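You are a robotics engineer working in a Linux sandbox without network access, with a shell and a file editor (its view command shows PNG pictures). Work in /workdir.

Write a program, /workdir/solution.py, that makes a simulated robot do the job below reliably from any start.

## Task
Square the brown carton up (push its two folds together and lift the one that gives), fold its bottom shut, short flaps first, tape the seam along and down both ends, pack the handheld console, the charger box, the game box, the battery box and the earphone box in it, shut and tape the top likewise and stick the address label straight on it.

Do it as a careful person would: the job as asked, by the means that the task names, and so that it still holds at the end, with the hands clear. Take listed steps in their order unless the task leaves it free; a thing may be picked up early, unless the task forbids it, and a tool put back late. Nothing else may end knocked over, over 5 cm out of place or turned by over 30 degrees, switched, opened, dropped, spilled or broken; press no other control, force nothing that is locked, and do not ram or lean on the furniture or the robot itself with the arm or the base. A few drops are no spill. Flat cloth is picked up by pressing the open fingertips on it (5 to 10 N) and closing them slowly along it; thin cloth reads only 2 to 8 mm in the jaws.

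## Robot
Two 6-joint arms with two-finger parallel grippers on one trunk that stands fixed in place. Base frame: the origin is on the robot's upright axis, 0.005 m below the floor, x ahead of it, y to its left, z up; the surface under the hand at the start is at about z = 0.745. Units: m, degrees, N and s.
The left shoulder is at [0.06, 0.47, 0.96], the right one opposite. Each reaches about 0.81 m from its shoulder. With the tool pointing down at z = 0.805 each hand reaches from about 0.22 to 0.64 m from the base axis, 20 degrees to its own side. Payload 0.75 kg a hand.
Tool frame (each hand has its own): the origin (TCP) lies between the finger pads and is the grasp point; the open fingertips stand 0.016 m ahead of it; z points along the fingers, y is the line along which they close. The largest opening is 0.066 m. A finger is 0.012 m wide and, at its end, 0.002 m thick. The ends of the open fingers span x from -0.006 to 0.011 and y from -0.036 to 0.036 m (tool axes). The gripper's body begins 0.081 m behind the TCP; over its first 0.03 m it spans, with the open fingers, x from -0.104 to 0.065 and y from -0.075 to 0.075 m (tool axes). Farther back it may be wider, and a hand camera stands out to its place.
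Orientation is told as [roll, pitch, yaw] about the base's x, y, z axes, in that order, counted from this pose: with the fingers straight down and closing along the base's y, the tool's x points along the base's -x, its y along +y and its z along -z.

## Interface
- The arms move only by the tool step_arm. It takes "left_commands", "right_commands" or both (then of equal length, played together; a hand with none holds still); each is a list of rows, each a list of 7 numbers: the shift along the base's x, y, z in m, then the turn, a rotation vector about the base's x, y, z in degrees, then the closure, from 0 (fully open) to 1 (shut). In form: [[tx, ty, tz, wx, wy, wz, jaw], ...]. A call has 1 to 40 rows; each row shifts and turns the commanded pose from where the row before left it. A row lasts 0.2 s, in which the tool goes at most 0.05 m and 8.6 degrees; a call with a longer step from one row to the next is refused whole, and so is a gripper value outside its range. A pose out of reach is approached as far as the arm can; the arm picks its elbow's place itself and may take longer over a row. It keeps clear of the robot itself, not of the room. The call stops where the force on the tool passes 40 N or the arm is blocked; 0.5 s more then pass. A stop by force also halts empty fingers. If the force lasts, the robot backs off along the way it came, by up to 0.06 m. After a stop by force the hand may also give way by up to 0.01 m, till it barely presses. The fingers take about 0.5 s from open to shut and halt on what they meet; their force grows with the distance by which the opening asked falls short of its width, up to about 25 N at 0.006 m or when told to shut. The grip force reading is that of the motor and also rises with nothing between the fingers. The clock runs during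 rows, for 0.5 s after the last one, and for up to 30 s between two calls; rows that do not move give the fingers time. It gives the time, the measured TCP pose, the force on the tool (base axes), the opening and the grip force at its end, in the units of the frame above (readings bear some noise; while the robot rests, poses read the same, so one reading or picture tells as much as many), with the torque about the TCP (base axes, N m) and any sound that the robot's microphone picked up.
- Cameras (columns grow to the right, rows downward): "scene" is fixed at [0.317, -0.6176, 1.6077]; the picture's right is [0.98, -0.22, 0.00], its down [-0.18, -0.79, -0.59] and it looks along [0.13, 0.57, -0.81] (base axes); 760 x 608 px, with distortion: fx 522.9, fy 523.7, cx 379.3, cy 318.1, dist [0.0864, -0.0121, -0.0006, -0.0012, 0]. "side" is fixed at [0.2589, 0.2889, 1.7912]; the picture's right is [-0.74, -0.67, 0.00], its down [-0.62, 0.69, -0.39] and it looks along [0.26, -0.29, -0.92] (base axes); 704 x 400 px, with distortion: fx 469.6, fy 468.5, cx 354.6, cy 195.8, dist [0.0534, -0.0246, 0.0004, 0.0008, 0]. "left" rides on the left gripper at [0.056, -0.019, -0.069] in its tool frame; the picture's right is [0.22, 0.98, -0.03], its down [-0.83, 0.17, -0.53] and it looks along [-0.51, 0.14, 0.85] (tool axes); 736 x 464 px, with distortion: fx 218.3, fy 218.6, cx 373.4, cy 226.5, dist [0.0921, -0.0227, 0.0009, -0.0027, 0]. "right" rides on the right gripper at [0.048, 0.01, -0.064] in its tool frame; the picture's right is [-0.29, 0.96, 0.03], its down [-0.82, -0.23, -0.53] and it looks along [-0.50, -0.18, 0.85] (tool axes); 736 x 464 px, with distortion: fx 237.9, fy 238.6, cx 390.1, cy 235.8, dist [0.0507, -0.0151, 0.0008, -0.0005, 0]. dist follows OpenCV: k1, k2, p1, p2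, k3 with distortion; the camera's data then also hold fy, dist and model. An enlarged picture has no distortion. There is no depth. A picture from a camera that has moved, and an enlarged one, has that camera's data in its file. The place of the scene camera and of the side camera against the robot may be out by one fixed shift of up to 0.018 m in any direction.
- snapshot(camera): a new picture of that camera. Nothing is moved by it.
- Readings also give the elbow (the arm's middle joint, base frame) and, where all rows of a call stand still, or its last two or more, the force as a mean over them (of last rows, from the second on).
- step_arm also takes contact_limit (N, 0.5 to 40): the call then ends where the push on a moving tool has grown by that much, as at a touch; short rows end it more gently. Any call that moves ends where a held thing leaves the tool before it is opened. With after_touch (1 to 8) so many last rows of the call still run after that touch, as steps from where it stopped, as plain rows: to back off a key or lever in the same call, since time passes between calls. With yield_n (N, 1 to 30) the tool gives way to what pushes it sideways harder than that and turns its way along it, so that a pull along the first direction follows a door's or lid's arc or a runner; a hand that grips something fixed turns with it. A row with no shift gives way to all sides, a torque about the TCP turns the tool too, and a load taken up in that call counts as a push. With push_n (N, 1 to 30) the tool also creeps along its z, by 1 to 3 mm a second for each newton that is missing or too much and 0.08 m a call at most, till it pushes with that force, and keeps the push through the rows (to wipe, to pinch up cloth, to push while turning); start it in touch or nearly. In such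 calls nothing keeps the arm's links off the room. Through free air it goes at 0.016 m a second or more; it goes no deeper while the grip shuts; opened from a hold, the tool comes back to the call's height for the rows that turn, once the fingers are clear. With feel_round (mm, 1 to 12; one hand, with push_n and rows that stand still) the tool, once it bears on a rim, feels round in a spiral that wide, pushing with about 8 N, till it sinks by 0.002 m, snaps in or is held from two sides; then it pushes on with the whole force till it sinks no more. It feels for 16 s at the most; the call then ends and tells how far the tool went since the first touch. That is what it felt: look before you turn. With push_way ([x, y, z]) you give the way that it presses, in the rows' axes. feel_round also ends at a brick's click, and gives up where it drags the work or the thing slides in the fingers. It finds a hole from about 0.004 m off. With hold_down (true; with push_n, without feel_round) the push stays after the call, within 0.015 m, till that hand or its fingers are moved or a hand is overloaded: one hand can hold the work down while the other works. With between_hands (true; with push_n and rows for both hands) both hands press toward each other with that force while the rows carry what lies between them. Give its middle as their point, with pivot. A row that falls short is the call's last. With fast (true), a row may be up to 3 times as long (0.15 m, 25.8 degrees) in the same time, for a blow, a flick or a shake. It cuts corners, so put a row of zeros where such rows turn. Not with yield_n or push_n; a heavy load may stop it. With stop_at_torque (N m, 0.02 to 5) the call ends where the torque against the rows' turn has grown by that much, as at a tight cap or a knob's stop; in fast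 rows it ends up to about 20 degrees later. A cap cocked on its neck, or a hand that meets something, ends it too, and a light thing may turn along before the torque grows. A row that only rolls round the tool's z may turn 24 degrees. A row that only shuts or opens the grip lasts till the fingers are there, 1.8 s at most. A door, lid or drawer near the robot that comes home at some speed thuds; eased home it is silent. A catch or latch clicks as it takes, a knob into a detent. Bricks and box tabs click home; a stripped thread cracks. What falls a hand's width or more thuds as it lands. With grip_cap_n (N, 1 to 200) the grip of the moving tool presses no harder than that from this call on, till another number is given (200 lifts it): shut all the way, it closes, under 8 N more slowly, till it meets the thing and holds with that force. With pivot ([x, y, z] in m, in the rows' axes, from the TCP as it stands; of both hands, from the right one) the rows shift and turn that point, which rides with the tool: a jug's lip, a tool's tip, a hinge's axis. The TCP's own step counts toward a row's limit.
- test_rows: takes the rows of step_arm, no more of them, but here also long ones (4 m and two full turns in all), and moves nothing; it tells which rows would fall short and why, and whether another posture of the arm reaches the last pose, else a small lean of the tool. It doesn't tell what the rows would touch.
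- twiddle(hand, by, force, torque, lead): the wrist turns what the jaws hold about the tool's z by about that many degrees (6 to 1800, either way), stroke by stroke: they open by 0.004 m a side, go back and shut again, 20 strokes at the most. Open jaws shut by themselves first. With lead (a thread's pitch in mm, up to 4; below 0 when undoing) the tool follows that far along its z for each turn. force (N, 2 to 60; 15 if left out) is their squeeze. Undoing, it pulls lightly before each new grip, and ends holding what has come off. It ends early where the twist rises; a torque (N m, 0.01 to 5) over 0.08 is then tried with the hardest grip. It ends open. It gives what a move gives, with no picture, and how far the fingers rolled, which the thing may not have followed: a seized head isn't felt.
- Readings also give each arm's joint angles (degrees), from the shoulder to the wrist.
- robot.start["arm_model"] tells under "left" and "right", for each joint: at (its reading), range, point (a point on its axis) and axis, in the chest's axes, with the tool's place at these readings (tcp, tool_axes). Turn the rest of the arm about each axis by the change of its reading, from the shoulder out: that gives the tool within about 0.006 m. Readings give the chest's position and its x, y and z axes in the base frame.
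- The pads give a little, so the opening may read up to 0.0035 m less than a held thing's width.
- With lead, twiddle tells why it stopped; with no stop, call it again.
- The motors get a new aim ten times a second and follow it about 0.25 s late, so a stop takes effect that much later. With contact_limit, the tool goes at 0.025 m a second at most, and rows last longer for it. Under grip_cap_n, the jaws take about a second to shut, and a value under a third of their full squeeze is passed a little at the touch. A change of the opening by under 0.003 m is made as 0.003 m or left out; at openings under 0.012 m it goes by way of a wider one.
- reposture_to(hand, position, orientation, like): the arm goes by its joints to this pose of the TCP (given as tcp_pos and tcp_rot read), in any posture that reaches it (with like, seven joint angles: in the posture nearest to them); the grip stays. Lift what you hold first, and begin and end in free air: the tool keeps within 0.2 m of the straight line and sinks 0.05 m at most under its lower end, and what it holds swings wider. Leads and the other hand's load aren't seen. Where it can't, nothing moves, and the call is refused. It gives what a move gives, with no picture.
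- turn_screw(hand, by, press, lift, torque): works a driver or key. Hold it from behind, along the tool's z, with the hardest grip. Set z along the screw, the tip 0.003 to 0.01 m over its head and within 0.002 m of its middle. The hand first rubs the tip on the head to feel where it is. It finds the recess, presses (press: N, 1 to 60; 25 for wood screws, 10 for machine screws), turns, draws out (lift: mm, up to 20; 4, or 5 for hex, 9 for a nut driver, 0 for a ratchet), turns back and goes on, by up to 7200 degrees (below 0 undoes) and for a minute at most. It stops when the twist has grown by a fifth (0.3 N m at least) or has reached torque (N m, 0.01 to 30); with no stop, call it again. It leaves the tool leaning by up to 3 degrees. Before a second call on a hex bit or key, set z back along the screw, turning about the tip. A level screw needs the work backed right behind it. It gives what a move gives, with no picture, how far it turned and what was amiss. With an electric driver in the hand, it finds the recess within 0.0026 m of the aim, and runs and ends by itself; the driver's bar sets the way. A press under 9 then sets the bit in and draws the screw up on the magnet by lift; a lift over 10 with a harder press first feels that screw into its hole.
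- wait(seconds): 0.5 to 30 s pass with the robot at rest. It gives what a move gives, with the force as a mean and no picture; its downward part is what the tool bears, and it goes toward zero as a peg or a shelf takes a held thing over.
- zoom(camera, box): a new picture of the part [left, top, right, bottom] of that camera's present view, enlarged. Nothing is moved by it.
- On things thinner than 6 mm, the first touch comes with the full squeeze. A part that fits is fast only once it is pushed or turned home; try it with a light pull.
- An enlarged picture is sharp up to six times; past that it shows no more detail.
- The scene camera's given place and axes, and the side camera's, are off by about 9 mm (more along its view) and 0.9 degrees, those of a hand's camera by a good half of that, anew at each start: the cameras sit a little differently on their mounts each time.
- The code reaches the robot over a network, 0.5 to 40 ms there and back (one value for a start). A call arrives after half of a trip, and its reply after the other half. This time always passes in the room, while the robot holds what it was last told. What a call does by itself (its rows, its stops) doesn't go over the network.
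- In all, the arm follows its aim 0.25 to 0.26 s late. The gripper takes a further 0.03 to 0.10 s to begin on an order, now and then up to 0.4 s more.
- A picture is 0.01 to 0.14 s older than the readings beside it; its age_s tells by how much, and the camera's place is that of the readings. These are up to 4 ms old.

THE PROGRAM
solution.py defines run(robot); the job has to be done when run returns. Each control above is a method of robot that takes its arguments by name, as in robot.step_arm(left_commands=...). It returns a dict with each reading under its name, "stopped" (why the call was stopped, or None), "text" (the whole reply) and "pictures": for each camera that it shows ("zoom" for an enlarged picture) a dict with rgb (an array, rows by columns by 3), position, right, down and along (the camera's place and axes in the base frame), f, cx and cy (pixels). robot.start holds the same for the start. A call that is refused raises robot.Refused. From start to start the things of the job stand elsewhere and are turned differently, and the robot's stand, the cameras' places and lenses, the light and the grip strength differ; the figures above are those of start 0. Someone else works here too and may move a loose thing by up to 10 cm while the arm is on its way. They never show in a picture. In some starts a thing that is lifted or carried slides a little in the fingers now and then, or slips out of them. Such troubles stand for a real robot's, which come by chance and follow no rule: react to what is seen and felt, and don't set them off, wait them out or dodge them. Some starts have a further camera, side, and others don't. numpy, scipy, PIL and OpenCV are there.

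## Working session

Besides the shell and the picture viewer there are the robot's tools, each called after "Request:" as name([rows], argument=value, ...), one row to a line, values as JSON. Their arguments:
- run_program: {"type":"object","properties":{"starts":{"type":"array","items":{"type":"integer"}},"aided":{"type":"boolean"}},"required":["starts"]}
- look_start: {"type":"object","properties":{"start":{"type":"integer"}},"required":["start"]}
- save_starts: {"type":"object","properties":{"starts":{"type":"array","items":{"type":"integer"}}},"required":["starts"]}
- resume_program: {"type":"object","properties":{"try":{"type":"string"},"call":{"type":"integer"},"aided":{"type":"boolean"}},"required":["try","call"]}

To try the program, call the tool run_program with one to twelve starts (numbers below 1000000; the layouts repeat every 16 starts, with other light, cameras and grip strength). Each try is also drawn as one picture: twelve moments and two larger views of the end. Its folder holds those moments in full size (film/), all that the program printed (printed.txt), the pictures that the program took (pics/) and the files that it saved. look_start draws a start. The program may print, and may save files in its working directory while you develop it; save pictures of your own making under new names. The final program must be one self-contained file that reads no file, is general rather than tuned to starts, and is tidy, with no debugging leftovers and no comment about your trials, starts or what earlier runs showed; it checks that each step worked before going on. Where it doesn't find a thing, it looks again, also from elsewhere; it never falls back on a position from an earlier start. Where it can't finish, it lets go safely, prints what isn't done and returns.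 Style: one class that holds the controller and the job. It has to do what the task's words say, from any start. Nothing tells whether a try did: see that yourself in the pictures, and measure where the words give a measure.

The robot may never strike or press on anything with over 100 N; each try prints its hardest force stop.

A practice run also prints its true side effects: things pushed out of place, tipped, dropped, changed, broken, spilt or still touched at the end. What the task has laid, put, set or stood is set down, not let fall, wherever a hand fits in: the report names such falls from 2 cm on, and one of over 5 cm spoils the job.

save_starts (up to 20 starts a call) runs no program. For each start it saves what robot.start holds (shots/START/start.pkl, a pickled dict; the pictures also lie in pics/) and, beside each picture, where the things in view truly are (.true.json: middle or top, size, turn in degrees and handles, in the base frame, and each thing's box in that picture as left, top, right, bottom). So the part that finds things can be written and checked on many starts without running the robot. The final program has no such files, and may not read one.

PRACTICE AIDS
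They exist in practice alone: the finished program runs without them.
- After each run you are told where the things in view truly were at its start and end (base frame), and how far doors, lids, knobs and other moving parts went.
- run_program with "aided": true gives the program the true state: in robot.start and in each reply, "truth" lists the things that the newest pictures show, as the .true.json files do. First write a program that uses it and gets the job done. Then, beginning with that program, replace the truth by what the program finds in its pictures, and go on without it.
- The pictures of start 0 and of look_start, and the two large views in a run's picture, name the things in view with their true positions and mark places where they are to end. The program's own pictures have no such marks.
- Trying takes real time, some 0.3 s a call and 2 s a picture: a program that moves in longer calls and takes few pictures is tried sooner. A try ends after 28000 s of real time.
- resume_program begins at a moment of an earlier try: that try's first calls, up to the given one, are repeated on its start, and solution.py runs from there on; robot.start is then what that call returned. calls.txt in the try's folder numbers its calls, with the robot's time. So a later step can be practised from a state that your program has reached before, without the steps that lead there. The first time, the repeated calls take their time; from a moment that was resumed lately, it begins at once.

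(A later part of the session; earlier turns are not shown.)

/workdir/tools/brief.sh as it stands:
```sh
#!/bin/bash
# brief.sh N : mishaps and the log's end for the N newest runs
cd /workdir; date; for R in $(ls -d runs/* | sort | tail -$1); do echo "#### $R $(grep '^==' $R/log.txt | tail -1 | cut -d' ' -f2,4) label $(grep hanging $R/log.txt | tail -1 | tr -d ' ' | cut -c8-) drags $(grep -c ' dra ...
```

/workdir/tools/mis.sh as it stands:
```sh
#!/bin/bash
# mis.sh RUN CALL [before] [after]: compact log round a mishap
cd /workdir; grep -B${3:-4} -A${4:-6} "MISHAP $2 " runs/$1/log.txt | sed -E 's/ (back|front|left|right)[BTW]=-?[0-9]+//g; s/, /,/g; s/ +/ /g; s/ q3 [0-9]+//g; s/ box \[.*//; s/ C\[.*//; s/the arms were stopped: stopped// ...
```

Request:
run_program(starts=[76,83,64,57,61,58], aided=true)

```text
start 76: the program ran to its end; ended at 1008 s after 659 calls; force stops 0; side effects: none; picture: runs/105_start76/film.png
truly, at the start (base frame, m): brown carton middle [0.41, 0.162, 0.746], turned -71.0 degrees; handheld console middle [0.452, 0.543, 0.762], turned -89.0 degrees; brown carton inside top [0.368, 0.148, 0.822], turned -71.0 degrees; charger box middle [0.362, 0.587, 0.768], turned -131.0 degrees; game box middle [0.354, 0.485, 0.76], turned 161.0 degrees; battery box middle [0.258, 0.606, 0.761], turned -165.0 degrees; earphone box middle [0.245, 0.484, 0.764], turned 23.0 degrees; address label middle [0.408, -0.341, 0.827], turned -72.0 degrees; brown carton back bottom flap middle [0.376, -0.008, 0.755], turned to 0.0 degrees (shut 90.0, open 0.0); brown carton front bottom flap middle [0.326, 0.133, 0.746], turned to 0.0 degrees (shut 90.0, open 0.0); brown carton left bottom flap middle [0.318, 0.168, 0.752], turned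 to 0.0 degrees (shut 90.0, open 0.0); brown carton back wall middle [0.46, 0.021, 0.755], turned to 178.0 degrees (shut 90.0, open 0.0); brown carton left wall middle [0.399, 0.196, 0.752], turned to 2.0 degrees (shut 90.0, open 0.0); black job board middle [0.349, 0.531, 0.748], turned 93.0 degrees; brown carton back top flap middle [0.543, 0.05, 0.755], turned to 0.0 degrees (shut 90.0, open 0.0); red tape gun middle [0.435, -0.206, 0.781], turned 7.0 degrees
truly, at the end (base frame, m): brown carton middle [0.505, 0.047, 0.796], turned -94.0 degrees; handheld console middle [0.431, 0.119, 0.761], turned -3.0 degrees; brown carton inside top [0.429, 0.052, 0.752], turned -94.0 degrees; charger box middle [0.398, 0.052, 0.764], turned -4.0 degrees; game box middle [0.447, -0.022, 0.76], turned 174.0 degrees; battery box middle [0.258, 0.606, 0.761], turned -165.0 degrees; earphone box middle [0.245, 0.484, 0.764], turned 23.0 degrees; address label middle [0.408, -0.341, 0.827], turned -72.0 degrees; brown carton right top flap middle [0.422, -0.061, 0.881], turned to 0.0 degrees (shut 90.0, open 0.0); brown carton back top flap middle [0.318, 0.057, 0.865], turned to -61.6 degrees (shut 90.0, open 0.0); brown carton right wall middle [0.422, -0.061, 0.796], turned to 89.4 degrees (shut 90.0, open 0.0); black job board middle [0.35, 0.531, 0.748], turned 93.0 degrees; red tape gun middle [0.438, -0.208, 0.781], turned 8.0 degrees; label feeder middle [0.432, -0.333, 0.789], turned -72.0 degrees; brown carton left top flap middle [0.435, 0.163, 0.881], turned to -0.0 degrees (shut 90.0, open 0.0); brown carton back wall middle [0.352, 0.055, 0.796], turned to 90.6 degrees (shut 90.0, open 0.0)
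truly, parts that move: brown carton back bottom flap turns from 90 (shut) to 0 (open) degrees: 0 at the start, -2.7 to 90.3 on the way, 90.2 at the end; brown carton front bottom flap turns from 90 (shut) to 0 (open) degrees: 0 at the start, 0 to 90.3 on the way, 90.2 at the end; brown carton left bottom flap turns from 90 (shut) to 0 (open) degrees: 0 at the start, 0 to 141.2 on the way, 89.9 at the end; brown carton back wall turns from 90 (shut) to 0 (open) degrees: 178 at the start, 45 to 178 on the way, 90.6 at the end; brown carton left wall turns from 90 (shut) to 0 (open) degrees: 2 at the start, 2 to 89.7 on the way, 89.4 at the end; brown carton back top flap turns from 90 (shut) to 0 (open) degrees: 0 at the start, -104.4 to 1.8 on the way, -61.6 at the end; brown carton left top flap turns from 90 (shut) to 0 (open) degrees: 0 at the start, 0 to 0 on the way, -0 at the end; brown carton right bottom flap turns from 90 (shut) to 0 (open) degrees: -0 at the start, -0 to 140.9 on the way, 89.9 at the end

start 83: the program ran to its end; ended at 1018 s after 586 calls; force stops 0; side effects: none; picture: runs/105_start83/film.png
truly, at the start (base frame, m): brown carton middle [0.487, 0.044, 0.751], turned -101.0 degrees; handheld console middle [0.553, 0.242, 0.767], turned 154.0 degrees; brown carton inside top [0.444, 0.053, 0.827], turned -101.0 degrees; charger box middle [0.658, 0.319, 0.773], turned -67.0 degrees; game box middle [0.548, 0.349, 0.766], turned -35.0 degrees; battery box middle [0.68, 0.433, 0.767], turned 139.0 degrees; earphone box middle [0.575, 0.472, 0.769], turned -85.0 degrees; address label middle [0.291, -0.361, 0.832], turned -104.0 degrees; brown carton back bottom flap middle [0.371, -0.086, 0.76], turned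 to 0.0 degrees (shut 90.0, open 0.0); brown carton front bottom flap middle [0.4, 0.061, 0.751], turned to 0.0 degrees (shut 90.0, open 0.0); brown carton right bottom flap middle [0.368, -0.121, 0.753], turned to -0.0 degrees (shut 90.0, open 0.0); brown carton left bottom flap middle [0.411, 0.095, 0.757], turned to 0.0 degrees (shut 90.0, open 0.0); brown carton back wall middle [0.458, -0.103, 0.76], turned to 178.0 degrees (shut 90.0, open 0.0); brown carton right wall middle [0.451, -0.138, 0.753], turned to 2.0 degrees (shut 90.0, open 0.0); brown carton left wall middle [0.494, 0.079, 0.757], turned to 2.0 degrees (shut 90.0, open 0.0); brown carton back top flap middle [0.545, -0.12, 0.76], turned to 0.0 degrees (shut 90.0, open 0.0)
truly, at the end (base frame, m): brown carton middle [0.507, 0.037, 0.801], turned -68.0 degrees; handheld console middle [0.415, 0.072, 0.766], turned -157.0 degrees; brown carton inside top [0.436, 0.008, 0.757], turned -68.0 degrees; charger box middle [0.408, -0.004, 0.769], turned 22.0 degrees; game box middle [0.482, -0.051, 0.765], turned 21.0 degrees; battery box middle [0.474, 0.022, 0.762], turned -158.0 degrees; earphone box middle [0.473, 0.022, 0.784], turned -68.0 degrees; address label middle [0.411, -0.002, 0.854], turned -157.0 degrees; brown carton left top flap middle [0.408, 0.076, 0.848], turned to 90.0 degrees (shut 90.0, open 0.0); brown carton left wall middle [0.393, 0.111, 0.801], turned to 89.5 degrees (shut 90.0, open 0.0); brown carton back top flap middle [0.4, -0.008, 0.852], turned to 90.3 degrees (shut 90.0, open 0.0); brown carton front top flap middle [0.471, 0.022, 0.852], turned to 90.2 degrees (shut 90.0, open 0.0); brown carton back wall middle [0.365, -0.022, 0.801], turned to 90.5 degrees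 (shut 90.0, open 0.0); brown carton left bottom flap middle [0.408, 0.076, 0.754], turned to 89.7 degrees (shut 90.0, open 0.0); brown carton right top flap middle [0.464, -0.061, 0.848], turned to 90.0 degrees (shut 90.0, open 0.0); label feeder middle [0.314, -0.369, 0.794], turned -103.0 degrees
truly, parts that move: brown carton back bottom flap turns from 90 (shut) to 0 (open) degrees: 0 at the start, -2.8 to 90.3 on the way, 90 at the end; brown carton front bottom flap turns from 90 (shut) to 0 (open) degrees: 0 at the start, -0.2 to 90.3 on the way, 90 at the end; brown carton right bottom flap turns from 90 (shut) to 0 (open) degrees: -0 at the start, -0.1 to 140.4 on the way, 89.7 at the end; brown carton left bottom flap turns from 90 (shut) to 0 (open) degrees: 0 at the start, 0 to 141.7 on the way, 89.7 at the end; brown carton back wall turns from 90 (shut) to 0 (open) degrees: 178 at the start, 45 to 178 on the way, 90.5 at the end; brown carton right wall turns from 90 (shut) to 0 (open) degrees: 2 at the start, 2 to 135 on the way, 89.5 at the end; brown carton left wall turns from 90 (shut) to 0 (open) degrees: 2 at the start, 2 to 89.6 on the way, 89.5 at the end; brown carton back top flap turns from 90 (shut) to 0 (open) degrees: 0 at the start, -105.3 to 90.3 on the way, 90.3 at the end

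start 64: the program ran to its end; ended at 1053 s after 587 calls; force stops 0; side effects: none; picture: runs/105_start64/film.png
truly, at the start (base frame, m): brown carton middle [0.402, 0.073, 0.747], turned -82.0 degrees; handheld console middle [0.537, 0.358, 0.763], turned -112.0 degrees; brown carton inside top [0.358, 0.066, 0.824], turned -82.0 degrees; charger box middle [0.614, 0.282, 0.771], turned 17.0 degrees; game box middle [0.645, 0.417, 0.763], turned -106.0 degrees; battery box middle [0.71, 0.265, 0.764], turned -159.0 degrees; earphone box middle [0.721, 0.377, 0.767], turned 164.0 degrees; address label middle [0.314, -0.424, 0.828], turned -101.0 degrees; brown carton back bottom flap middle [0.334, -0.088, 0.756], turned to 0.0 degrees (shut 90.0, open 0.0); brown carton back wall middle [0.422, -0.076, 0.756], turned to 178.0 degrees (shut 90.0, open 0.0); brown carton front bottom flap middle [0.314, 0.06, 0.747], turned to 0.0 degrees (shut 90.0, open 0.0); brown carton back top flap middle [0.51, -0.064, 0.756], turned to 0.0 degrees (shut 90.0, open 0.0); brown carton left bottom flap middle [0.313, 0.096, 0.754], turned to 0.0 degrees (shut 90.0, open 0.0); brown carton left wall middle [0.397, 0.107, 0.754], turned to 2.0 degrees (shut 90.0, open 0.0); brown carton front top flap middle [0.49, 0.085, 0.747], turned to 0.0 degrees (shut 90.0, open 0.0); brown carton left top flap middle [0.481, 0.119, 0.754], turned to 0.0 degrees (shut 90.0, open 0.0)
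truly, at the end (base frame, m): brown carton middle [0.513, 0.041, 0.798], turned -66.0 degrees; handheld console middle [0.414, 0.075, 0.762], turned 24.0 degrees; brown carton inside top [0.443, 0.011, 0.753], turned -66.0 degrees; charger box middle [0.413, -0.003, 0.766], turned 23.0 degrees; game box middle [0.49, -0.044, 0.762], turned 23.0 degrees; battery box middle [0.481, 0.026, 0.759], turned -157.0 degrees; earphone box middle [0.478, 0.029, 0.783], turned -156.0 degrees; address label middle [0.417, 0.001, 0.85], turned -156.0 degrees; brown carton left top flap middle [0.413, 0.078, 0.844], turned to 89.9 degrees (shut 90.0, open 0.0); brown carton left wall middle [0.398, 0.113, 0.798], turned to 89.5 degrees (shut 90.0, open 0.0); brown carton back top flap middle [0.408, -0.006, 0.848], turned to 90.2 degrees (shut 90.0, open 0.0); brown carton front top flap middle [0.478, 0.026, 0.848], turned to 90.2 degrees (shut 90.0, open 0.0); brown carton left bottom flap middle [0.413, 0.078, 0.751], turned to 89.7 degrees (shut 90.0, open 0.0); brown carton back wall middle [0.373, -0.021, 0.798], turned to 90.5 degrees (shut 90.0, open 0.0); brown carton right top flap middle [0.472, -0.057, 0.844], turned to 89.9 degrees (shut 90.0, open 0.0); label feeder middle [0.339, -0.426, 0.791], turned -103.0 degrees
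truly, parts that move: brown carton back bottom flap turns from 90 (shut) to 0 (open) degrees: 0 at the start, -2.6 to 90.3 on the way, 90 at the end; brown carton back wall turns from 90 (shut) to 0 (open) degrees: 178 at the start, 45 to 178 on the way, 90.5 at the end; brown carton front bottom flap turns from 90 (shut) to 0 (open) degrees: 0 at the start, 0 to 90.3 on the way, 90 at the end; brown carton back top flap turns from 90 (shut) to 0 (open) degrees: 0 at the start, -103.3 to 90.3 on the way, 90.2 at the end; brown carton left bottom flap turns from 90 (shut) to 0 (open) degrees: 0 at the start, 0 to 141.2 on the way, 89.7 at the end; brown carton left wall turns from 90 (shut) to 0 (open) degrees: 2 at the start, 2 to 90.7 on the way, 89.5 at the end; brown carton front top flap turns from 90 (shut) to 0 (open) degrees: 0 at the start, -106.1 to 90.3 on the way, 90.2 at the end; brown carton left top flap turns from 90 (shut) to 0 (open) degrees: 0 at the start, 0 to 141.2 on the way, 89.9 at the end

start 57: the program ran to its end; ended at 927 s after 517 calls; force stops 0; side effects: none; picture: runs/105_start57/film.png
truly, at the start (base frame, m): brown carton middle [0.445, 0.083, 0.742], turned -89.0 degrees; handheld console middle [0.365, 0.463, 0.758], turned -125.0 degrees; brown carton inside top [0.4, 0.082, 0.819], turned -89.0 degrees; charger box middle [0.446, 0.345, 0.766], turned 147.0 degrees; game box middle [0.476, 0.452, 0.758], turned -5.0 degrees; battery box middle [0.55, 0.344, 0.759], turned -125.0 degrees; earphone box middle [0.582, 0.459, 0.762], turned -120.0 degrees; address label middle [0.39, -0.376, 0.823], turned -91.0 degrees; red plug middle [0.513, -0.733, 0.746], turned -55.0 degrees; label feeder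 middle [0.416, -0.376, 0.786], turned -91.0 degrees; black plug middle [0.565, -0.757, 0.746], turned 14.0 degrees; black job board middle [0.488, 0.424, 0.744], turned -110.0 degrees; yellow plug middle [0.603, -0.733, 0.745], turned 24.0 degrees; cream job board middle [0.456, -0.319, 0.744], turned -91.0 degrees; white plug middle [0.659, -0.734, 0.745], turned 8.0 degrees; brown carton left bottom flap middle [0.359, 0.116, 0.748], turned to 0.0 degrees (shut 90.0, open 0.0)
truly, at the end (base frame, m): brown carton middle [0.519, 0.038, 0.792], turned -68.0 degrees; handheld console middle [0.422, 0.074, 0.757], turned -156.0 degrees; brown carton inside top [0.448, 0.01, 0.748], turned -68.0 degrees; charger box middle [0.418, -0.002, 0.762], turned -158.0 degrees; game box middle [0.494, -0.049, 0.757], turned 21.0 degrees; battery box middle [0.483, 0.024, 0.754], turned -158.0 degrees; earphone box middle [0.483, 0.023, 0.779], turned -68.0 degrees; address label middle [0.422, 0.002, 0.845], turned -157.0 degrees; brown carton left top flap middle [0.421, 0.077, 0.839], turned to 90.0 degrees (shut 90.0, open 0.0); brown carton left wall middle [0.406, 0.112, 0.792], turned to 89.4 degrees (shut 90.0, open 0.0); brown carton back top flap middle [0.412, -0.006, 0.843], turned to 90.3 degrees (shut 90.0, open 0.0); brown carton front top flap middle [0.483, 0.024, 0.843], turned to 90.3 degrees (shut 90.0, open 0.0); brown carton left bottom flap middle [0.421, 0.077, 0.746], turned to 89.7 degrees (shut 90.0, open 0.0); brown carton back wall middle [0.377, -0.021, 0.792], turned to 90.6 degrees (shut 90.0, open 0.0); brown carton right top flap middle [0.475, -0.06, 0.839], turned to 90.0 degrees (shut 90.0, open 0.0); brown carton back bottom flap middle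 [0.412, -0.006, 0.742], turned to 90.0 degrees (shut 90.0, open 0.0)
truly, parts that move: brown carton left bottom flap turns from 90 (shut) to 0 (open) degrees: 0 at the start, 0 to 141.8 on the way, 89.7 at the end; brown carton left wall turns from 90 (shut) to 0 (open) degrees: 2 at the start, 2 to 89.7 on the way, 89.4 at the end; brown carton front bottom flap turns from 90 (shut) to 0 (open) degrees: 0 at the start, 0 to 90.3 on the way, 90 at the end; brown carton back bottom flap turns from 90 (shut) to 0 (open) degrees: 0 at the start, -2.3 to 90.3 on the way, 90 at the end; brown carton back wall turns from 90 (shut) to 0 (open) degrees: 178 at the start, 45 to 178 on the way, 90.6 at the end; brown carton left top flap turns from 90 (shut) to 0 (open) degrees: 0 at the start, 0 to 141.6 on the way, 90 at the end; brown carton front top flap turns from 90 (shut) to 0 (open) degrees: 0 at the start, -105.5 to 90.3 on the way, 90.3 at the end; brown carton back top flap turns from 90 (shut) to 0 (open) degrees: 0 at the start, -107.3 to 90.3 on the way, 90.3 at the end

start 61: the program ran to its end; ended at 972 s after 540 calls; force stops 0; side effects: none; picture: runs/105_start61/film.png
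truly, at the start (base frame, m): brown carton middle [0.473, 0.128, 0.744], turned -93.0 degrees; handheld console middle [0.734, 0.376, 0.761], turned 48.0 degrees; brown carton inside top [0.428, 0.131, 0.821], turned -93.0 degrees; charger box middle [0.692, 0.458, 0.768], turned -12.0 degrees; game box middle [0.622, 0.372, 0.76], turned -76.0 degrees; battery box middle [0.576, 0.541, 0.761], turned -99.0 degrees; earphone box middle [0.549, 0.429, 0.764], turned -52.0 degrees; address label middle [0.422, -0.364, 0.826], turned -88.0 degrees; brown carton back bottom flap middle [0.376, -0.017, 0.754], turned to 0.0 degrees (shut 90.0, open 0.0); brown carton right bottom flap middle [0.379, -0.052, 0.747], turned to -0.0 degrees (shut 90.0, open 0.0); brown carton back wall middle [0.465, -0.021, 0.754], turned to 178.0 degrees (shut 90.0, open 0.0); brown carton right wall middle [0.463, -0.057, 0.747], turned to 2.0 degrees (shut 90.0, open 0.0); brown carton front bottom flap middle [0.384, 0.133, 0.744], turned to 0.0 degrees (shut 90.0, open 0.0); brown carton left bottom flap middle [0.39, 0.168, 0.751], turned to 0.0 degrees (shut 90.0, open 0.0); brown carton back top flap middle [0.554, -0.026, 0.754], turned to 0.0 degrees (shut 90.0, open 0.0); brown carton left wall middle [0.474, 0.163, 0.751], turned to 2.0 degrees (shut 90.0, open 0.0)
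truly, at the end (base frame, m): brown carton middle [0.516, 0.041, 0.795], turned -66.0 degrees; handheld console middle [0.414, 0.077, 0.76], turned 21.0 degrees; brown carton inside top [0.446, 0.01, 0.75], turned -66.0 degrees; charger box middle [0.418, -0.005, 0.763], turned 23.0 degrees; game box middle [0.493, -0.046, 0.759], turned 23.0 degrees; battery box middle [0.481, 0.025, 0.756], turned 24.0 degrees; earphone box middle [0.484, 0.026, 0.78], turned -67.0 degrees; address label middle [0.42, 0.001, 0.848], turned -156.0 degrees; brown carton left top flap middle [0.417, 0.077, 0.842], turned to 89.9 degrees (shut 90.0, open 0.0); brown carton left wall middle [0.401, 0.111, 0.795], turned to 88.9 degrees (shut 90.0, open 0.0); brown carton back top flap middle [0.411, -0.008, 0.846], turned to 90.2 degrees (shut 90.0, open 0.0); brown carton front top flap middle [0.481, 0.025, 0.846], turned to 90.2 degrees (shut 90.0, open 0.0); brown carton back wall middle [0.376, -0.023, 0.795], turned to 91.1 degrees (shut 90.0, open 0.0); brown carton left bottom flap middle [0.417, 0.077, 0.748], turned to 89.7 degrees (shut 90.0, open 0.0); brown carton right top flap middle [0.475, -0.059, 0.842], turned to 89.9 degrees (shut 90.0, open 0.0); brown carton back bottom flap middle [0.411, -0.008, 0.744], turned to 90.0 degrees (shut 90.0, open 0.0)
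truly, parts that move: brown carton back bottom flap turns from 90 (shut) to 0 (open) degrees: 0 at the start, -2.6 to 90.3 on the way, 90 at the end; brown carton right bottom flap turns from 90 (shut) to 0 (open) degrees: -0 at the start, -0 to 140.7 on the way, 89.7 at the end; brown carton back wall turns from 90 (shut) to 0 (open) degrees: 178 at the start, 45 to 178 on the way, 91.1 at the end; brown carton right wall turns from 90 (shut) to 0 (open) degrees: 2 at the start, 2 to 135 on the way, 88.9 at the end; brown carton front bottom flap turns from 90 (shut) to 0 (open) degrees: 0 at the start, 0 to 90.3 on the way, 90 at the end; brown carton left bottom flap turns from 90 (shut) to 0 (open) degrees: 0 at the start, 0 to 141.1 on the way, 89.7 at the end; brown carton back top flap turns from 90 (shut) to 0 (open) degrees: 0 at the start, -106.5 to 90.3 on the way, 90.2 at the end; brown carton left wall turns from 90 (shut) to 0 (open) degrees: 2 at the start, 2 to 89.8 on the way, 88.9 at the end

start 58: the program ran to its end; ended at 1071 s after 606 calls; force stops 0; side effects: none; picture: runs/105_start58/film.png
truly, at the start (base frame, m): brown carton middle [0.482, 0.24, 0.738], turned -99.0 degrees; handheld console middle [0.703, 0.54, 0.754], turned -83.0 degrees; brown carton inside top [0.438, 0.246, 0.815], turned -99.0 degrees; charger box middle [0.607, 0.56, 0.762], turned -162.0 degrees; game box middle [0.619, 0.462, 0.754], turned -46.0 degrees; battery box middle [0.524, 0.571, 0.755], turned 179.0 degrees; earphone box middle [0.496, 0.478, 0.758], turned 45.0 degrees; address label middle [0.409, -0.38, 0.82], turned -86.0 degrees; brown carton back bottom flap middle [0.372, 0.105, 0.748], turned to 0.0 degrees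 (shut 90.0, open 0.0); brown carton right bottom flap middle [0.371, 0.07, 0.741], turned to -0.0 degrees (shut 90.0, open 0.0); brown carton right wall middle [0.454, 0.057, 0.741], turned to 2.0 degrees (shut 90.0, open 0.0); brown carton back wall middle [0.46, 0.092, 0.748], turned to 178.0 degrees (shut 90.0, open 0.0); brown carton front bottom flap middle [0.394, 0.253, 0.738], turned to 0.0 degrees (shut 90.0, open 0.0); brown carton right top flap middle [0.539, 0.044, 0.741], turned to -0.0 degrees (shut 90.0, open 0.0); brown carton back top flap middle [0.548, 0.078, 0.748], turned to 0.0 degrees (shut 90.0, open 0.0); brown carton left bottom flap middle [0.403, 0.287, 0.745], turned to 0.0 degrees (shut 90.0, open 0.0)
truly, at the end (base frame, m): brown carton middle [0.512, 0.038, 0.789], turned -67.0 degrees; handheld console middle [0.413, 0.079, 0.754], turned 22.0 degrees; brown carton inside top [0.442, 0.008, 0.744], turned -67.0 degrees; charger box middle [0.414, -0.007, 0.758], turned -157.0 degrees; game box middle [0.486, -0.047, 0.753], turned 21.0 degrees; battery box middle [0.477, 0.023, 0.75], turned -159.0 degrees; earphone box middle [0.479, 0.024, 0.774], turned 114.0 degrees; address label middle [0.419, -0.004, 0.842], turned -157.0 degrees; brown carton left top flap middle [0.413, 0.076, 0.836], turned to 89.9 degrees (shut 90.0, open 0.0); brown carton left wall middle [0.398, 0.111, 0.789], turned to 89.7 degrees (shut 90.0, open 0.0); brown carton back top flap middle [0.406, -0.007, 0.84], turned to 90.3 degrees (shut 90.0, open 0.0); brown carton front top flap middle [0.477, 0.023, 0.84], turned to 90.2 degrees (shut 90.0, open 0.0); brown carton back wall middle [0.371, -0.022, 0.789], turned to 90.3 degrees (shut 90.0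, open 0.0); brown carton left bottom flap middle [0.413, 0.076, 0.742], turned to 89.7 degrees (shut 90.0, open 0.0); brown carton right top flap middle [0.47, -0.06, 0.836], turned to 89.9 degrees (shut 90.0, open 0.0); brown carton back bottom flap middle [0.406, -0.007, 0.738], turned to 90.0 degrees (shut 90.0, open 0.0)
truly, parts that move: brown carton back bottom flap turns from 90 (shut) to 0 (open) degrees: 0 at the start, -2.4 to 90.3 on the way, 90 at the end; brown carton right bottom flap turns from 90 (shut) to 0 (open) degrees: -0 at the start, -0 to 140.8 on the way, 89.7 at the end; brown carton right wall turns from 90 (shut) to 0 (open) degrees: 2 at the start, 2 to 135 on the way, 89.7 at the end; brown carton back wall turns from 90 (shut) to 0 (open) degrees: 178 at the start, 45 to 178 on the way, 90.3 at the end; brown carton front bottom flap turns from 90 (shut) to 0 (open) degrees: 0 at the start, 0 to 90.3 on the way, 90 at the end; brown carton right top flap turns from 90 (shut) to 0 (open) degrees: -0 at the start, -0 to 140.9 on the way, 89.9 at the end; brown carton back top flap turns from 90 (shut) to 0 (open) degrees: 0 at the start, -105.2 to 90.3 on the way, 90.3 at the end; brown carton left bottom flap turns from 90 (shut) to 0 (open) degrees: 0 at the start, 0 to 140.9 on the way, 89.7 at the end
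```

```bash
cd /workdir; tools/brief.sh 6
```

```text
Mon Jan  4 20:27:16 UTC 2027
#### runs/105_start57 end 517 label [0.8,3.3,0.3][5,4,0][0.67]#74 drags 0 tapes 2
#### runs/105_start58 end 606 label [4.2,-1.8,0.6][4,-2,0][0.53]#92 drags 2 tapes 2
pack MISHAP 273 in row 5 (left hand): the held thing left the tool; the commanded pose is now the measured one
#### runs/105_start61 end 540 label [1.2,3.6,-0.2][6,3,0][0.64]#83 drags 2 tapes 2
#### runs/105_start64 end 587 label [0.9,2.9,0.3][2,3,0][0.7]#90 drags 3 tapes 2
#### runs/105_start76 pack 258 label  drags 15 tapes 1
pack !! 347 ["left hand out of reach, approached as far as the arm can: row 6 (row 6: the arm would meet the robot's body; short by 0.006 m and 0.0 degrees)"]
pack MISHAP 347 the arms were stopped: left hand out of reach, approached as far as the arm can: row 6 (row 6: the arm would meet the robot's body; short by 0.006 m and 0
pack !! 370 ["left hand out of reach, approached as far as the arm can: row 6 (row 6: the arm would meet the robot's body; short by 0.007 m and 0.0 degrees)"]
pack MISHAP 370 the arms were stopped: left hand out of reach, approached as far as the arm can: row 6 (row 6: the arm would meet the robot's body; short by 0.007 m and 0
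pack !! 393 ["left hand out of reach, approached as far as the arm can: row 6 (row 6: the arm would meet the robot's body; short by 0.006 m and 0.0 degrees)"]
pack MISHAP 393 the arms were stopped: left hand out of reach, approached as far as the arm can: row 6 (row 6: the arm would meet the robot's body; short by 0.006 m and 0
pack !! 416 ["left hand out of reach, approached as far as the arm can: row 6 (row 6: the arm would meet the robot's body; short by 0.006 m and 0.0 degrees)"]
pack MISHAP 416 the arms were stopped: left hand out of reach, approached as far as the arm can: row 6 (row 6: the arm would meet the robot's body; short by 0.006 m and 0
#### runs/105_start83 end 586 label [1.3,1.9,0.5][-6,1,1][0.66]#87 drags 2 tapes 2
```

```bash
cd /workdir && wc -l src/*.py dev/harness.py && tools/mis.sh 105_start76 347 12 6 | cut -c1-260
```

```text
   206 src/a2_sight.py
   252 src/a_head.py
   256 src/b_core.py
   169 src/c_see.py
   581 src/d_job.py
   195 dev/harness.py
  1659 total
 333 l [328,227,1049] err [1,1,0] F [1,-1,0] w65.7/0 r [331,-157,1056] err [0,-1,-1] F [-3,-3,-4] w66.0/0
 carton [430,56,-93,1,3,-1,-65,-61] err [2,5,0,1,3,-1,-3,1] [0.26] #49
 338 l [433,105,972] err [0,0,0] F [1,-1,1] w65.7/0
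 340 l [391,356,1036] err [1,0,1] F [-1,0,-1] w65.7/0
 342 l [393,465,1035] err [1,-1,-1] F [1,0,0] w65.7/0
 item game
 items bat[-4,1,1,0] ear[-3,2,0,-1] [0.26,0.18,0.55,0.13,0.4,0.17,0.17,0.4] #53
 inside gam[77,21,18]/0
 drag battery
 346 l [254,605,829] err [0,-2,-3] F [1,0,-4] w16.5/0
 !! 347 ["left hand out of reach,approached as far as the arm can: row 6 (row 6: the arm would meet the robot's body; short by 0.006 m and 0.0 degrees)"]
 347 l [251,608,778] err [-43,70,-44] F [2,-3,10] w16.5/0
 MISHAP 347 the arms were stopped: left hand out of reach,approached as far as the arm can: row 6 (row 6: the arm would meet the robot's body; short by 0.006 m and 0.0 degrees)
 347 l [251,608,778] err [0,0,0] F [-1,-1,-3] w16.5/0 r [331,-157,1057] err [0,-1,-1] F [-2,-2,-4] w66.0/0
 350 l [251,608,778] err [-1,0,0] F [0,0,-6] w27.4/0
 351 l [257,603,850] err [2,1,0] F [-1,0,0] w27.4/0
 352 l [263,597,921] err [1,1,0] F [0,0,-2] w27.4/0
 353 l [269,588,987] err [0,-1,-1] F [-1,-1,-1] w27.4/0
 354 l [275,581,1049] err [1,1,-1] F [1,0,-2] w27.4/0
```

```bash
cd /workdir && grep -n "def " src/d_job.py src/b_core.py | cut -c1-160
```

```text
src/d_job.py:4:    def achieve(self, step, see, done, failure, tries=4):
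src/d_job.py:17:    def pressing(self, hand, place, force=0, toward=0):
src/d_job.py:22:    def on_table(self, spot, height=0.0):
src/d_job.py:26:    def roomiest(self):
src/d_job.py:28:        def room(spot):
src/d_job.py:41:    def make_room(self):
src/d_job.py:43:        def pressing(spot, height, force):
src/d_job.py:57:    def open_sleeve(self):
src/d_job.py:59:        def beside(apart, height, force=0, lift=0.0):
src/d_job.py:79:    def at_folds(self, spot, angle, force=0, apart=0.0):
src/d_job.py:87:    def raise_sleeve(self):
src/d_job.py:98:    def centre_sleeve(self):
src/d_job.py:100:        def slide():
src/d_job.py:104:        def there():
src/d_job.py:109:    def square_sleeve(self):
src/d_job.py:115:        def at_wall(angle, off=0.0):
src/d_job.py:128:    def stand_up(self):
src/d_job.py:134:        def carried(angle, lift):
src/d_job.py:150:    def fold_short_flaps(self):
src/d_job.py:156:        def spread(angle):
src/d_job.py:161:        def pointed(angle, radius=0.055):
src/d_job.py:175:    def clamp(self, spot, height, apart=0.0, force=0):
src/d_job.py:179:        def against(way, tilt, roll):
src/d_job.py:186:    def slide_to(self, spot):
src/d_job.py:195:    def bring_to(self, spot, slack=1.0):
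src/d_job.py:196:        def there():
src/d_job.py:201:    def aslant(self):
src/d_job.py:210:    def fold_long_flaps(self):
src/d_job.py:214:        def spread(angle, off=0.0):
src/d_job.py:227:    def at_gun(self, tilt, height=0.0, back=0.0, jaw=None, leaning=0):
src/d_job.py:233:    def take_gun(self, tilt):
src/d_job.py:243:    def shift_gun(self, spot):
src/d_job.py:250:    def bring_gun_to(self, spot):
src/d_job.py:252:        def there():
src/d_job.py:258:    def see_gun_in_hand(self):
src/d_job.py:267:    def rolling(self, along, height, tilt, push=0 * Z):
src/d_job.py:278:    def upending(self, share, lift=0.0):
src/d_job.py:286:    def tape(self):
src/d_job.py:303:    def return_gun(self, tilt):
src/d_job.py:317:    def roll_tape(self):
src/d_job.py:345:    def leave_gun(self, tilt):
src/d_job.py:353:    def lay_down(self):
src/d_job.py:355:        def rolled(spot, roll, height, apart=0.0, force=0):
src/d_job.py:368:    def splay_long_flaps(self):
src/d_job.py:370:        def pulling(angle, radius=0.058):
src/d_job.py:382:    def grasp_height(self, name):
src/d_job.py:386:    def gap_to_others(self, name, points):
src/d_job.py:389:    def gap_to_wall(self, points):
src/d_job.py:393:    def room_for(self, place, axes):
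src/d_job.py:399:    def grasp_of(self, name, spot):
src/d_job.py:409:    def handy_spot(self, name):
src/d_job.py:427:    def drag(self, name, spot):
src/d_job.py:436:    def pick(self, name):
src/d_job.py:438:        def over(height, jaw=0.0):
src/d_job.py:455:    def stow(self, name):
src/d_job.py:463:        def over(along, height, tilt, share=1.0):
src/d_job.py:477:    def pack_next(self):
src/d_job.py:490:    def at_label(self, spot, height, pitch, back=0.0, jaw=None):
src/d_job.py:495:    def label_spot(self):
src/d_job.py:498:    def fetch_label(self):
src/d_job.py:511:    def see_label_at(self, height, droop):
src/d_job.py:521:    def stick_label(self):
src/d_job.py:523:        def see():
src/d_job.py:547:    def steps(self):
src/d_job.py:549:        def until(*arguments):
src/d_job.py:552:        def shutting(end):
src/d_job.py:572:    def run(self):
src/b_core.py:5:    def __init__(self, robot):
src/b_core.py:28:    def call(self, control, **arguments):
src/b_core.py:37:    def reading(self, hand):
src/b_core.py:42:    def joints(self, hand):
src/b_core.py:45:    def pose(self, hand):
src/b_core.py:48:    def width(self, hand):
src/b_core.py:51:    def force(self, hand):
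src/b_core.py:58:    def lead(self, hand, q):
src/b_core.py:66:    def take_over(self, hand):
src/b_core.py:73:    def trim(self, hand, share=0.6):
src/b_core.py:78:    def play(self, paths):
src/b_core.py:104:    def path(self, hand, aims, shares, wristwise=False):
src/b_core.py:124:    def move(self, left=None, right=None, speed=0.1, spin=30, wristwise=False):
src/b_core.py:139:    def fly(self, left=None, right=None, speed=0.2, spin=38):
src/b_core.py:146:    def together(self, pairs, **pace):
src/b_core.py:150:    def shifted(self, hand, by, jaw=None):
src/b_core.py:154:    def grip(self, hand, jaw, seconds=0.8):
src/b_core.py:157:    def clasp(self, hand, what, width, slack, squeeze=200):
src/b_core.py:165:    def release(self, hand):
src/b_core.py:169:    def withdraw(self):
src/b_core.py:185:    def shoot(self, camera, at=None, half=None):
src/b_core.py:197:    def view(self, camera, picture, reading):
src/b_core.py:210:    def adjust(self, shots):
```

```bash
cd /workdir && sed -n 378,490p src/d_job.py
```

```text
        self.call("wait", seconds=8)
        self.together([pulling(angle) for angle in (100, 70, 40)] + [pulling(20, 0.12)])
        self.carton[6:] = -65

    def grasp_height(self, name):
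        """How far above an item's foot the fingertips take it."""
        return max(0.006, size_of(name, self.items[name])[2] - 0.016)

    def gap_to_others(self, name, points):
        return min((outside(item, size_of(other, item), points).min() for other, item in self.items.items() if other != name), default=1)

    def gap_to_wall(self, points):
        foot, _, beyond = self.on_table(self.wall)
        return np.min((foot - points) @ beyond)

    def room_for(self, place, axes):
        """By how much the left hand at a pose keeps off its joints' ends, the bench, the wall and the open carton."""
        hull = place + HULL @ axes.T
        joints = min(leeway(inverse("left", place + lift * Z, axes)) for lift in (0, 0.07))
        return min((joints - 4) / 500, (hull[:, ::2] - BENCH).max(1).min(), self.gap_to_wall(hull) - 0.015, outside(self.carton, (0.25, 0.32), hull).min())

    def grasp_of(self, name, spot):
        """The roomiest upright grasp of an item at a spot: how much room it leaves, and the tool's axes."""
        middle, size = self.on_table(spot, 0.012)[0], size_of(name, self.items[name])
        grasps = []
        for quarter in range(0, 4, 1 if size[0] == size[1] else 2):
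            a, b = level(spot[2] + 90 * quarter)
            fingers = [middle + i * 0.012 * a + j * 0.045 * b for i in (-1, 1) for j in (-1, 1)]
            grasps.append((min(self.room_for(middle, tool(-Z, b)), self.gap_to_others(name, fingers) + 0.01) + a[0] / 1000, tool(-Z, b)))
        return max(grasps, key=lambda grasp: grasp[0])

    def handy_spot(self, name):
        """The nearest spot at which an item can be grasped, and whether other items are in its way there. One that leans has to go downhill."""
        item = self.items[name]
        if np.abs(item[5:7]).max() > 15:
            return item[:3] + 0.05 * level(item[2] + heading(item[5:7]) - 90)[0], False
        if self.grasp_of(name, item)[0] > 0:
            return item[:3], False
        blocked = []
        for far in np.arange(0.02, 0.25, 0.02):
            if blocked and far > np.linalg.norm(blocked[0] - item[:3]) + 0.03:
                break
            for spot in item[:3] + far * level(np.arange(0, 360, 20))[0]:
                if self.grasp_of(name, spot)[0] > 0.012:
                    if all(self.gap_to_others(name, outline(at, size_of(name, item))) > 0 for at in np.linspace(spot, item[:3], 8, endpoint=False)):
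                        return spot, False
                    blocked.append(spot)
        return (blocked + [item[:3]])[0], True

    def drag(self, name, spot):
        """Slides an item to a spot under the left fingertips, which lean no more than the room needs."""
        item = self.items[name]
        start, end = (self.on_table(at, foot + size_of(name, item)[2] + 0.002)[0] for at, foot in ((item, item[4]), (spot, min(item[4], 0.01))))
        leanings = [partial(self.pressing, "left", toward=far * level(way)[0]) for far in (0, 0.2, 0.4, 0.6) for way in (0, 45, -45, 90, -90)]
        pressing = max(leanings, key=lambda aim: min(0.01, *[self.room_for(*aim(at - 0.012 * Z)[:2]) for at in (start, end)]))
        self.fly(pressing(start + 0.06 * Z))
        self.move([pressing(start), pressing(start, 8), pressing(end, 8), pressing(end), pressing(end + 0.05 * Z)], speed=0.05)

    def pick(self, name):
        """Takes an item up in the left hand."""
        def over(height, jaw=0.0):
            item = self.items[name]
            return Aim(self.on_table(item, item[4] + self.grasp_height(name) + height)[0], turn((item[2] - first) * Z) @ axes, jaw)

        first, axes = self.items[name][2], self.grasp_of(name, self.items[name])[1]
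        high = over(0.14).place
        self.fly([Aim(high + 0.04 * unit(SHOULDER["left"] + 0.3 * X - high), axes, 0), over(0.065)])
        self.items[name], score = self.fit_item([self.eye_view("left")], name, self.items[name], (0.015, 0.015, 12, 0.02, 0.001))
        if score < 0.25:
            raise RuntimeError(f"the {name} is no longer where it was")
        self.fly(over(0.035), speed=0.08)
        self.move(over(0), speed=0.04)
        if self.pose("left").place[2] > over(0.005).place[2]:
            raise RuntimeError(f"the fingers are not down beside the {name}")
        self.clasp("left", f"the {name}", size_of(name, self.items[name])[1], 0.007, 14)
        self.move(over(0.065, 1), speed=0.08)

    def stow(self, name):
        """Sets the held item down in its berth. In an end berth the hand leans, to clear the short flap."""
        along, aside = ITEMS[name][2]
        middle, e, across = self.on_table(self.carton, self.grasp_height(name))
        berth = np.r_[(middle + along * e + aside * across)[:2], self.carton[2] + 90]
        base = outline(berth, size_of(name, self.items[name]) - 0.02)
        floor = 0.004 + max((size_of(other, item)[2] for other, item in self.packed.items() if outside(item, size_of(other, item), base).min() < 0), default=0)

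        def over(along, height, tilt, share=1.0):
            return Aim(middle + along * e + share * aside * across + height * Z, tool(lean(-Z, e, tilt), -e))

        tilt = 24 * np.sign(along)
        way_in = [over(-0.03, 0.21, 15, 0), over(-0.01, 0.15, 0, 0.3), over(0.95 * along, 0.105, tilt, 0.6), over(along, floor + 0.04, tilt)]
        beside = middle - 0.25 * e + 0.21 * Z
        swing = heading(beside - SHOULDER["left"]) - self.goal["left"][0]
        self.fly([Aim(beside, turn(swing * Z) @ self.pose("left").axes), way_in[0]])
        self.move(way_in[1:], speed=0.08)
        self.move(over(along, floor + abs(tilt) / 1600, tilt), speed=0.04)
        self.items[name][[0, 1, 2, 4, 5, 6]] = *berth, floor + 0.002, 0, 0
        self.release("left")
        self.move(way_in[::-1])

    def pack_next(self):
        """Packs an item that can be grasped, or slides one to where it can. One that lies on another goes first."""
        self.bring_to(ABREAST, 2.2)
        spots = {name: self.handy_spot(name) for name in self.items}
        name = min(spots, key=lambda name: (self.items[name][4] < 0.015, spots[name][1]))
        if np.any(spots[name][0] != self.items[name][:3]):
            self.drag(name, spots[name][0])
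        else:
            self.pick(name)
            self.stow(name)

    # ------------------------------------------------------------------ label

    def at_label(self, spot, height, pitch, back=0.0, jaw=None):
```

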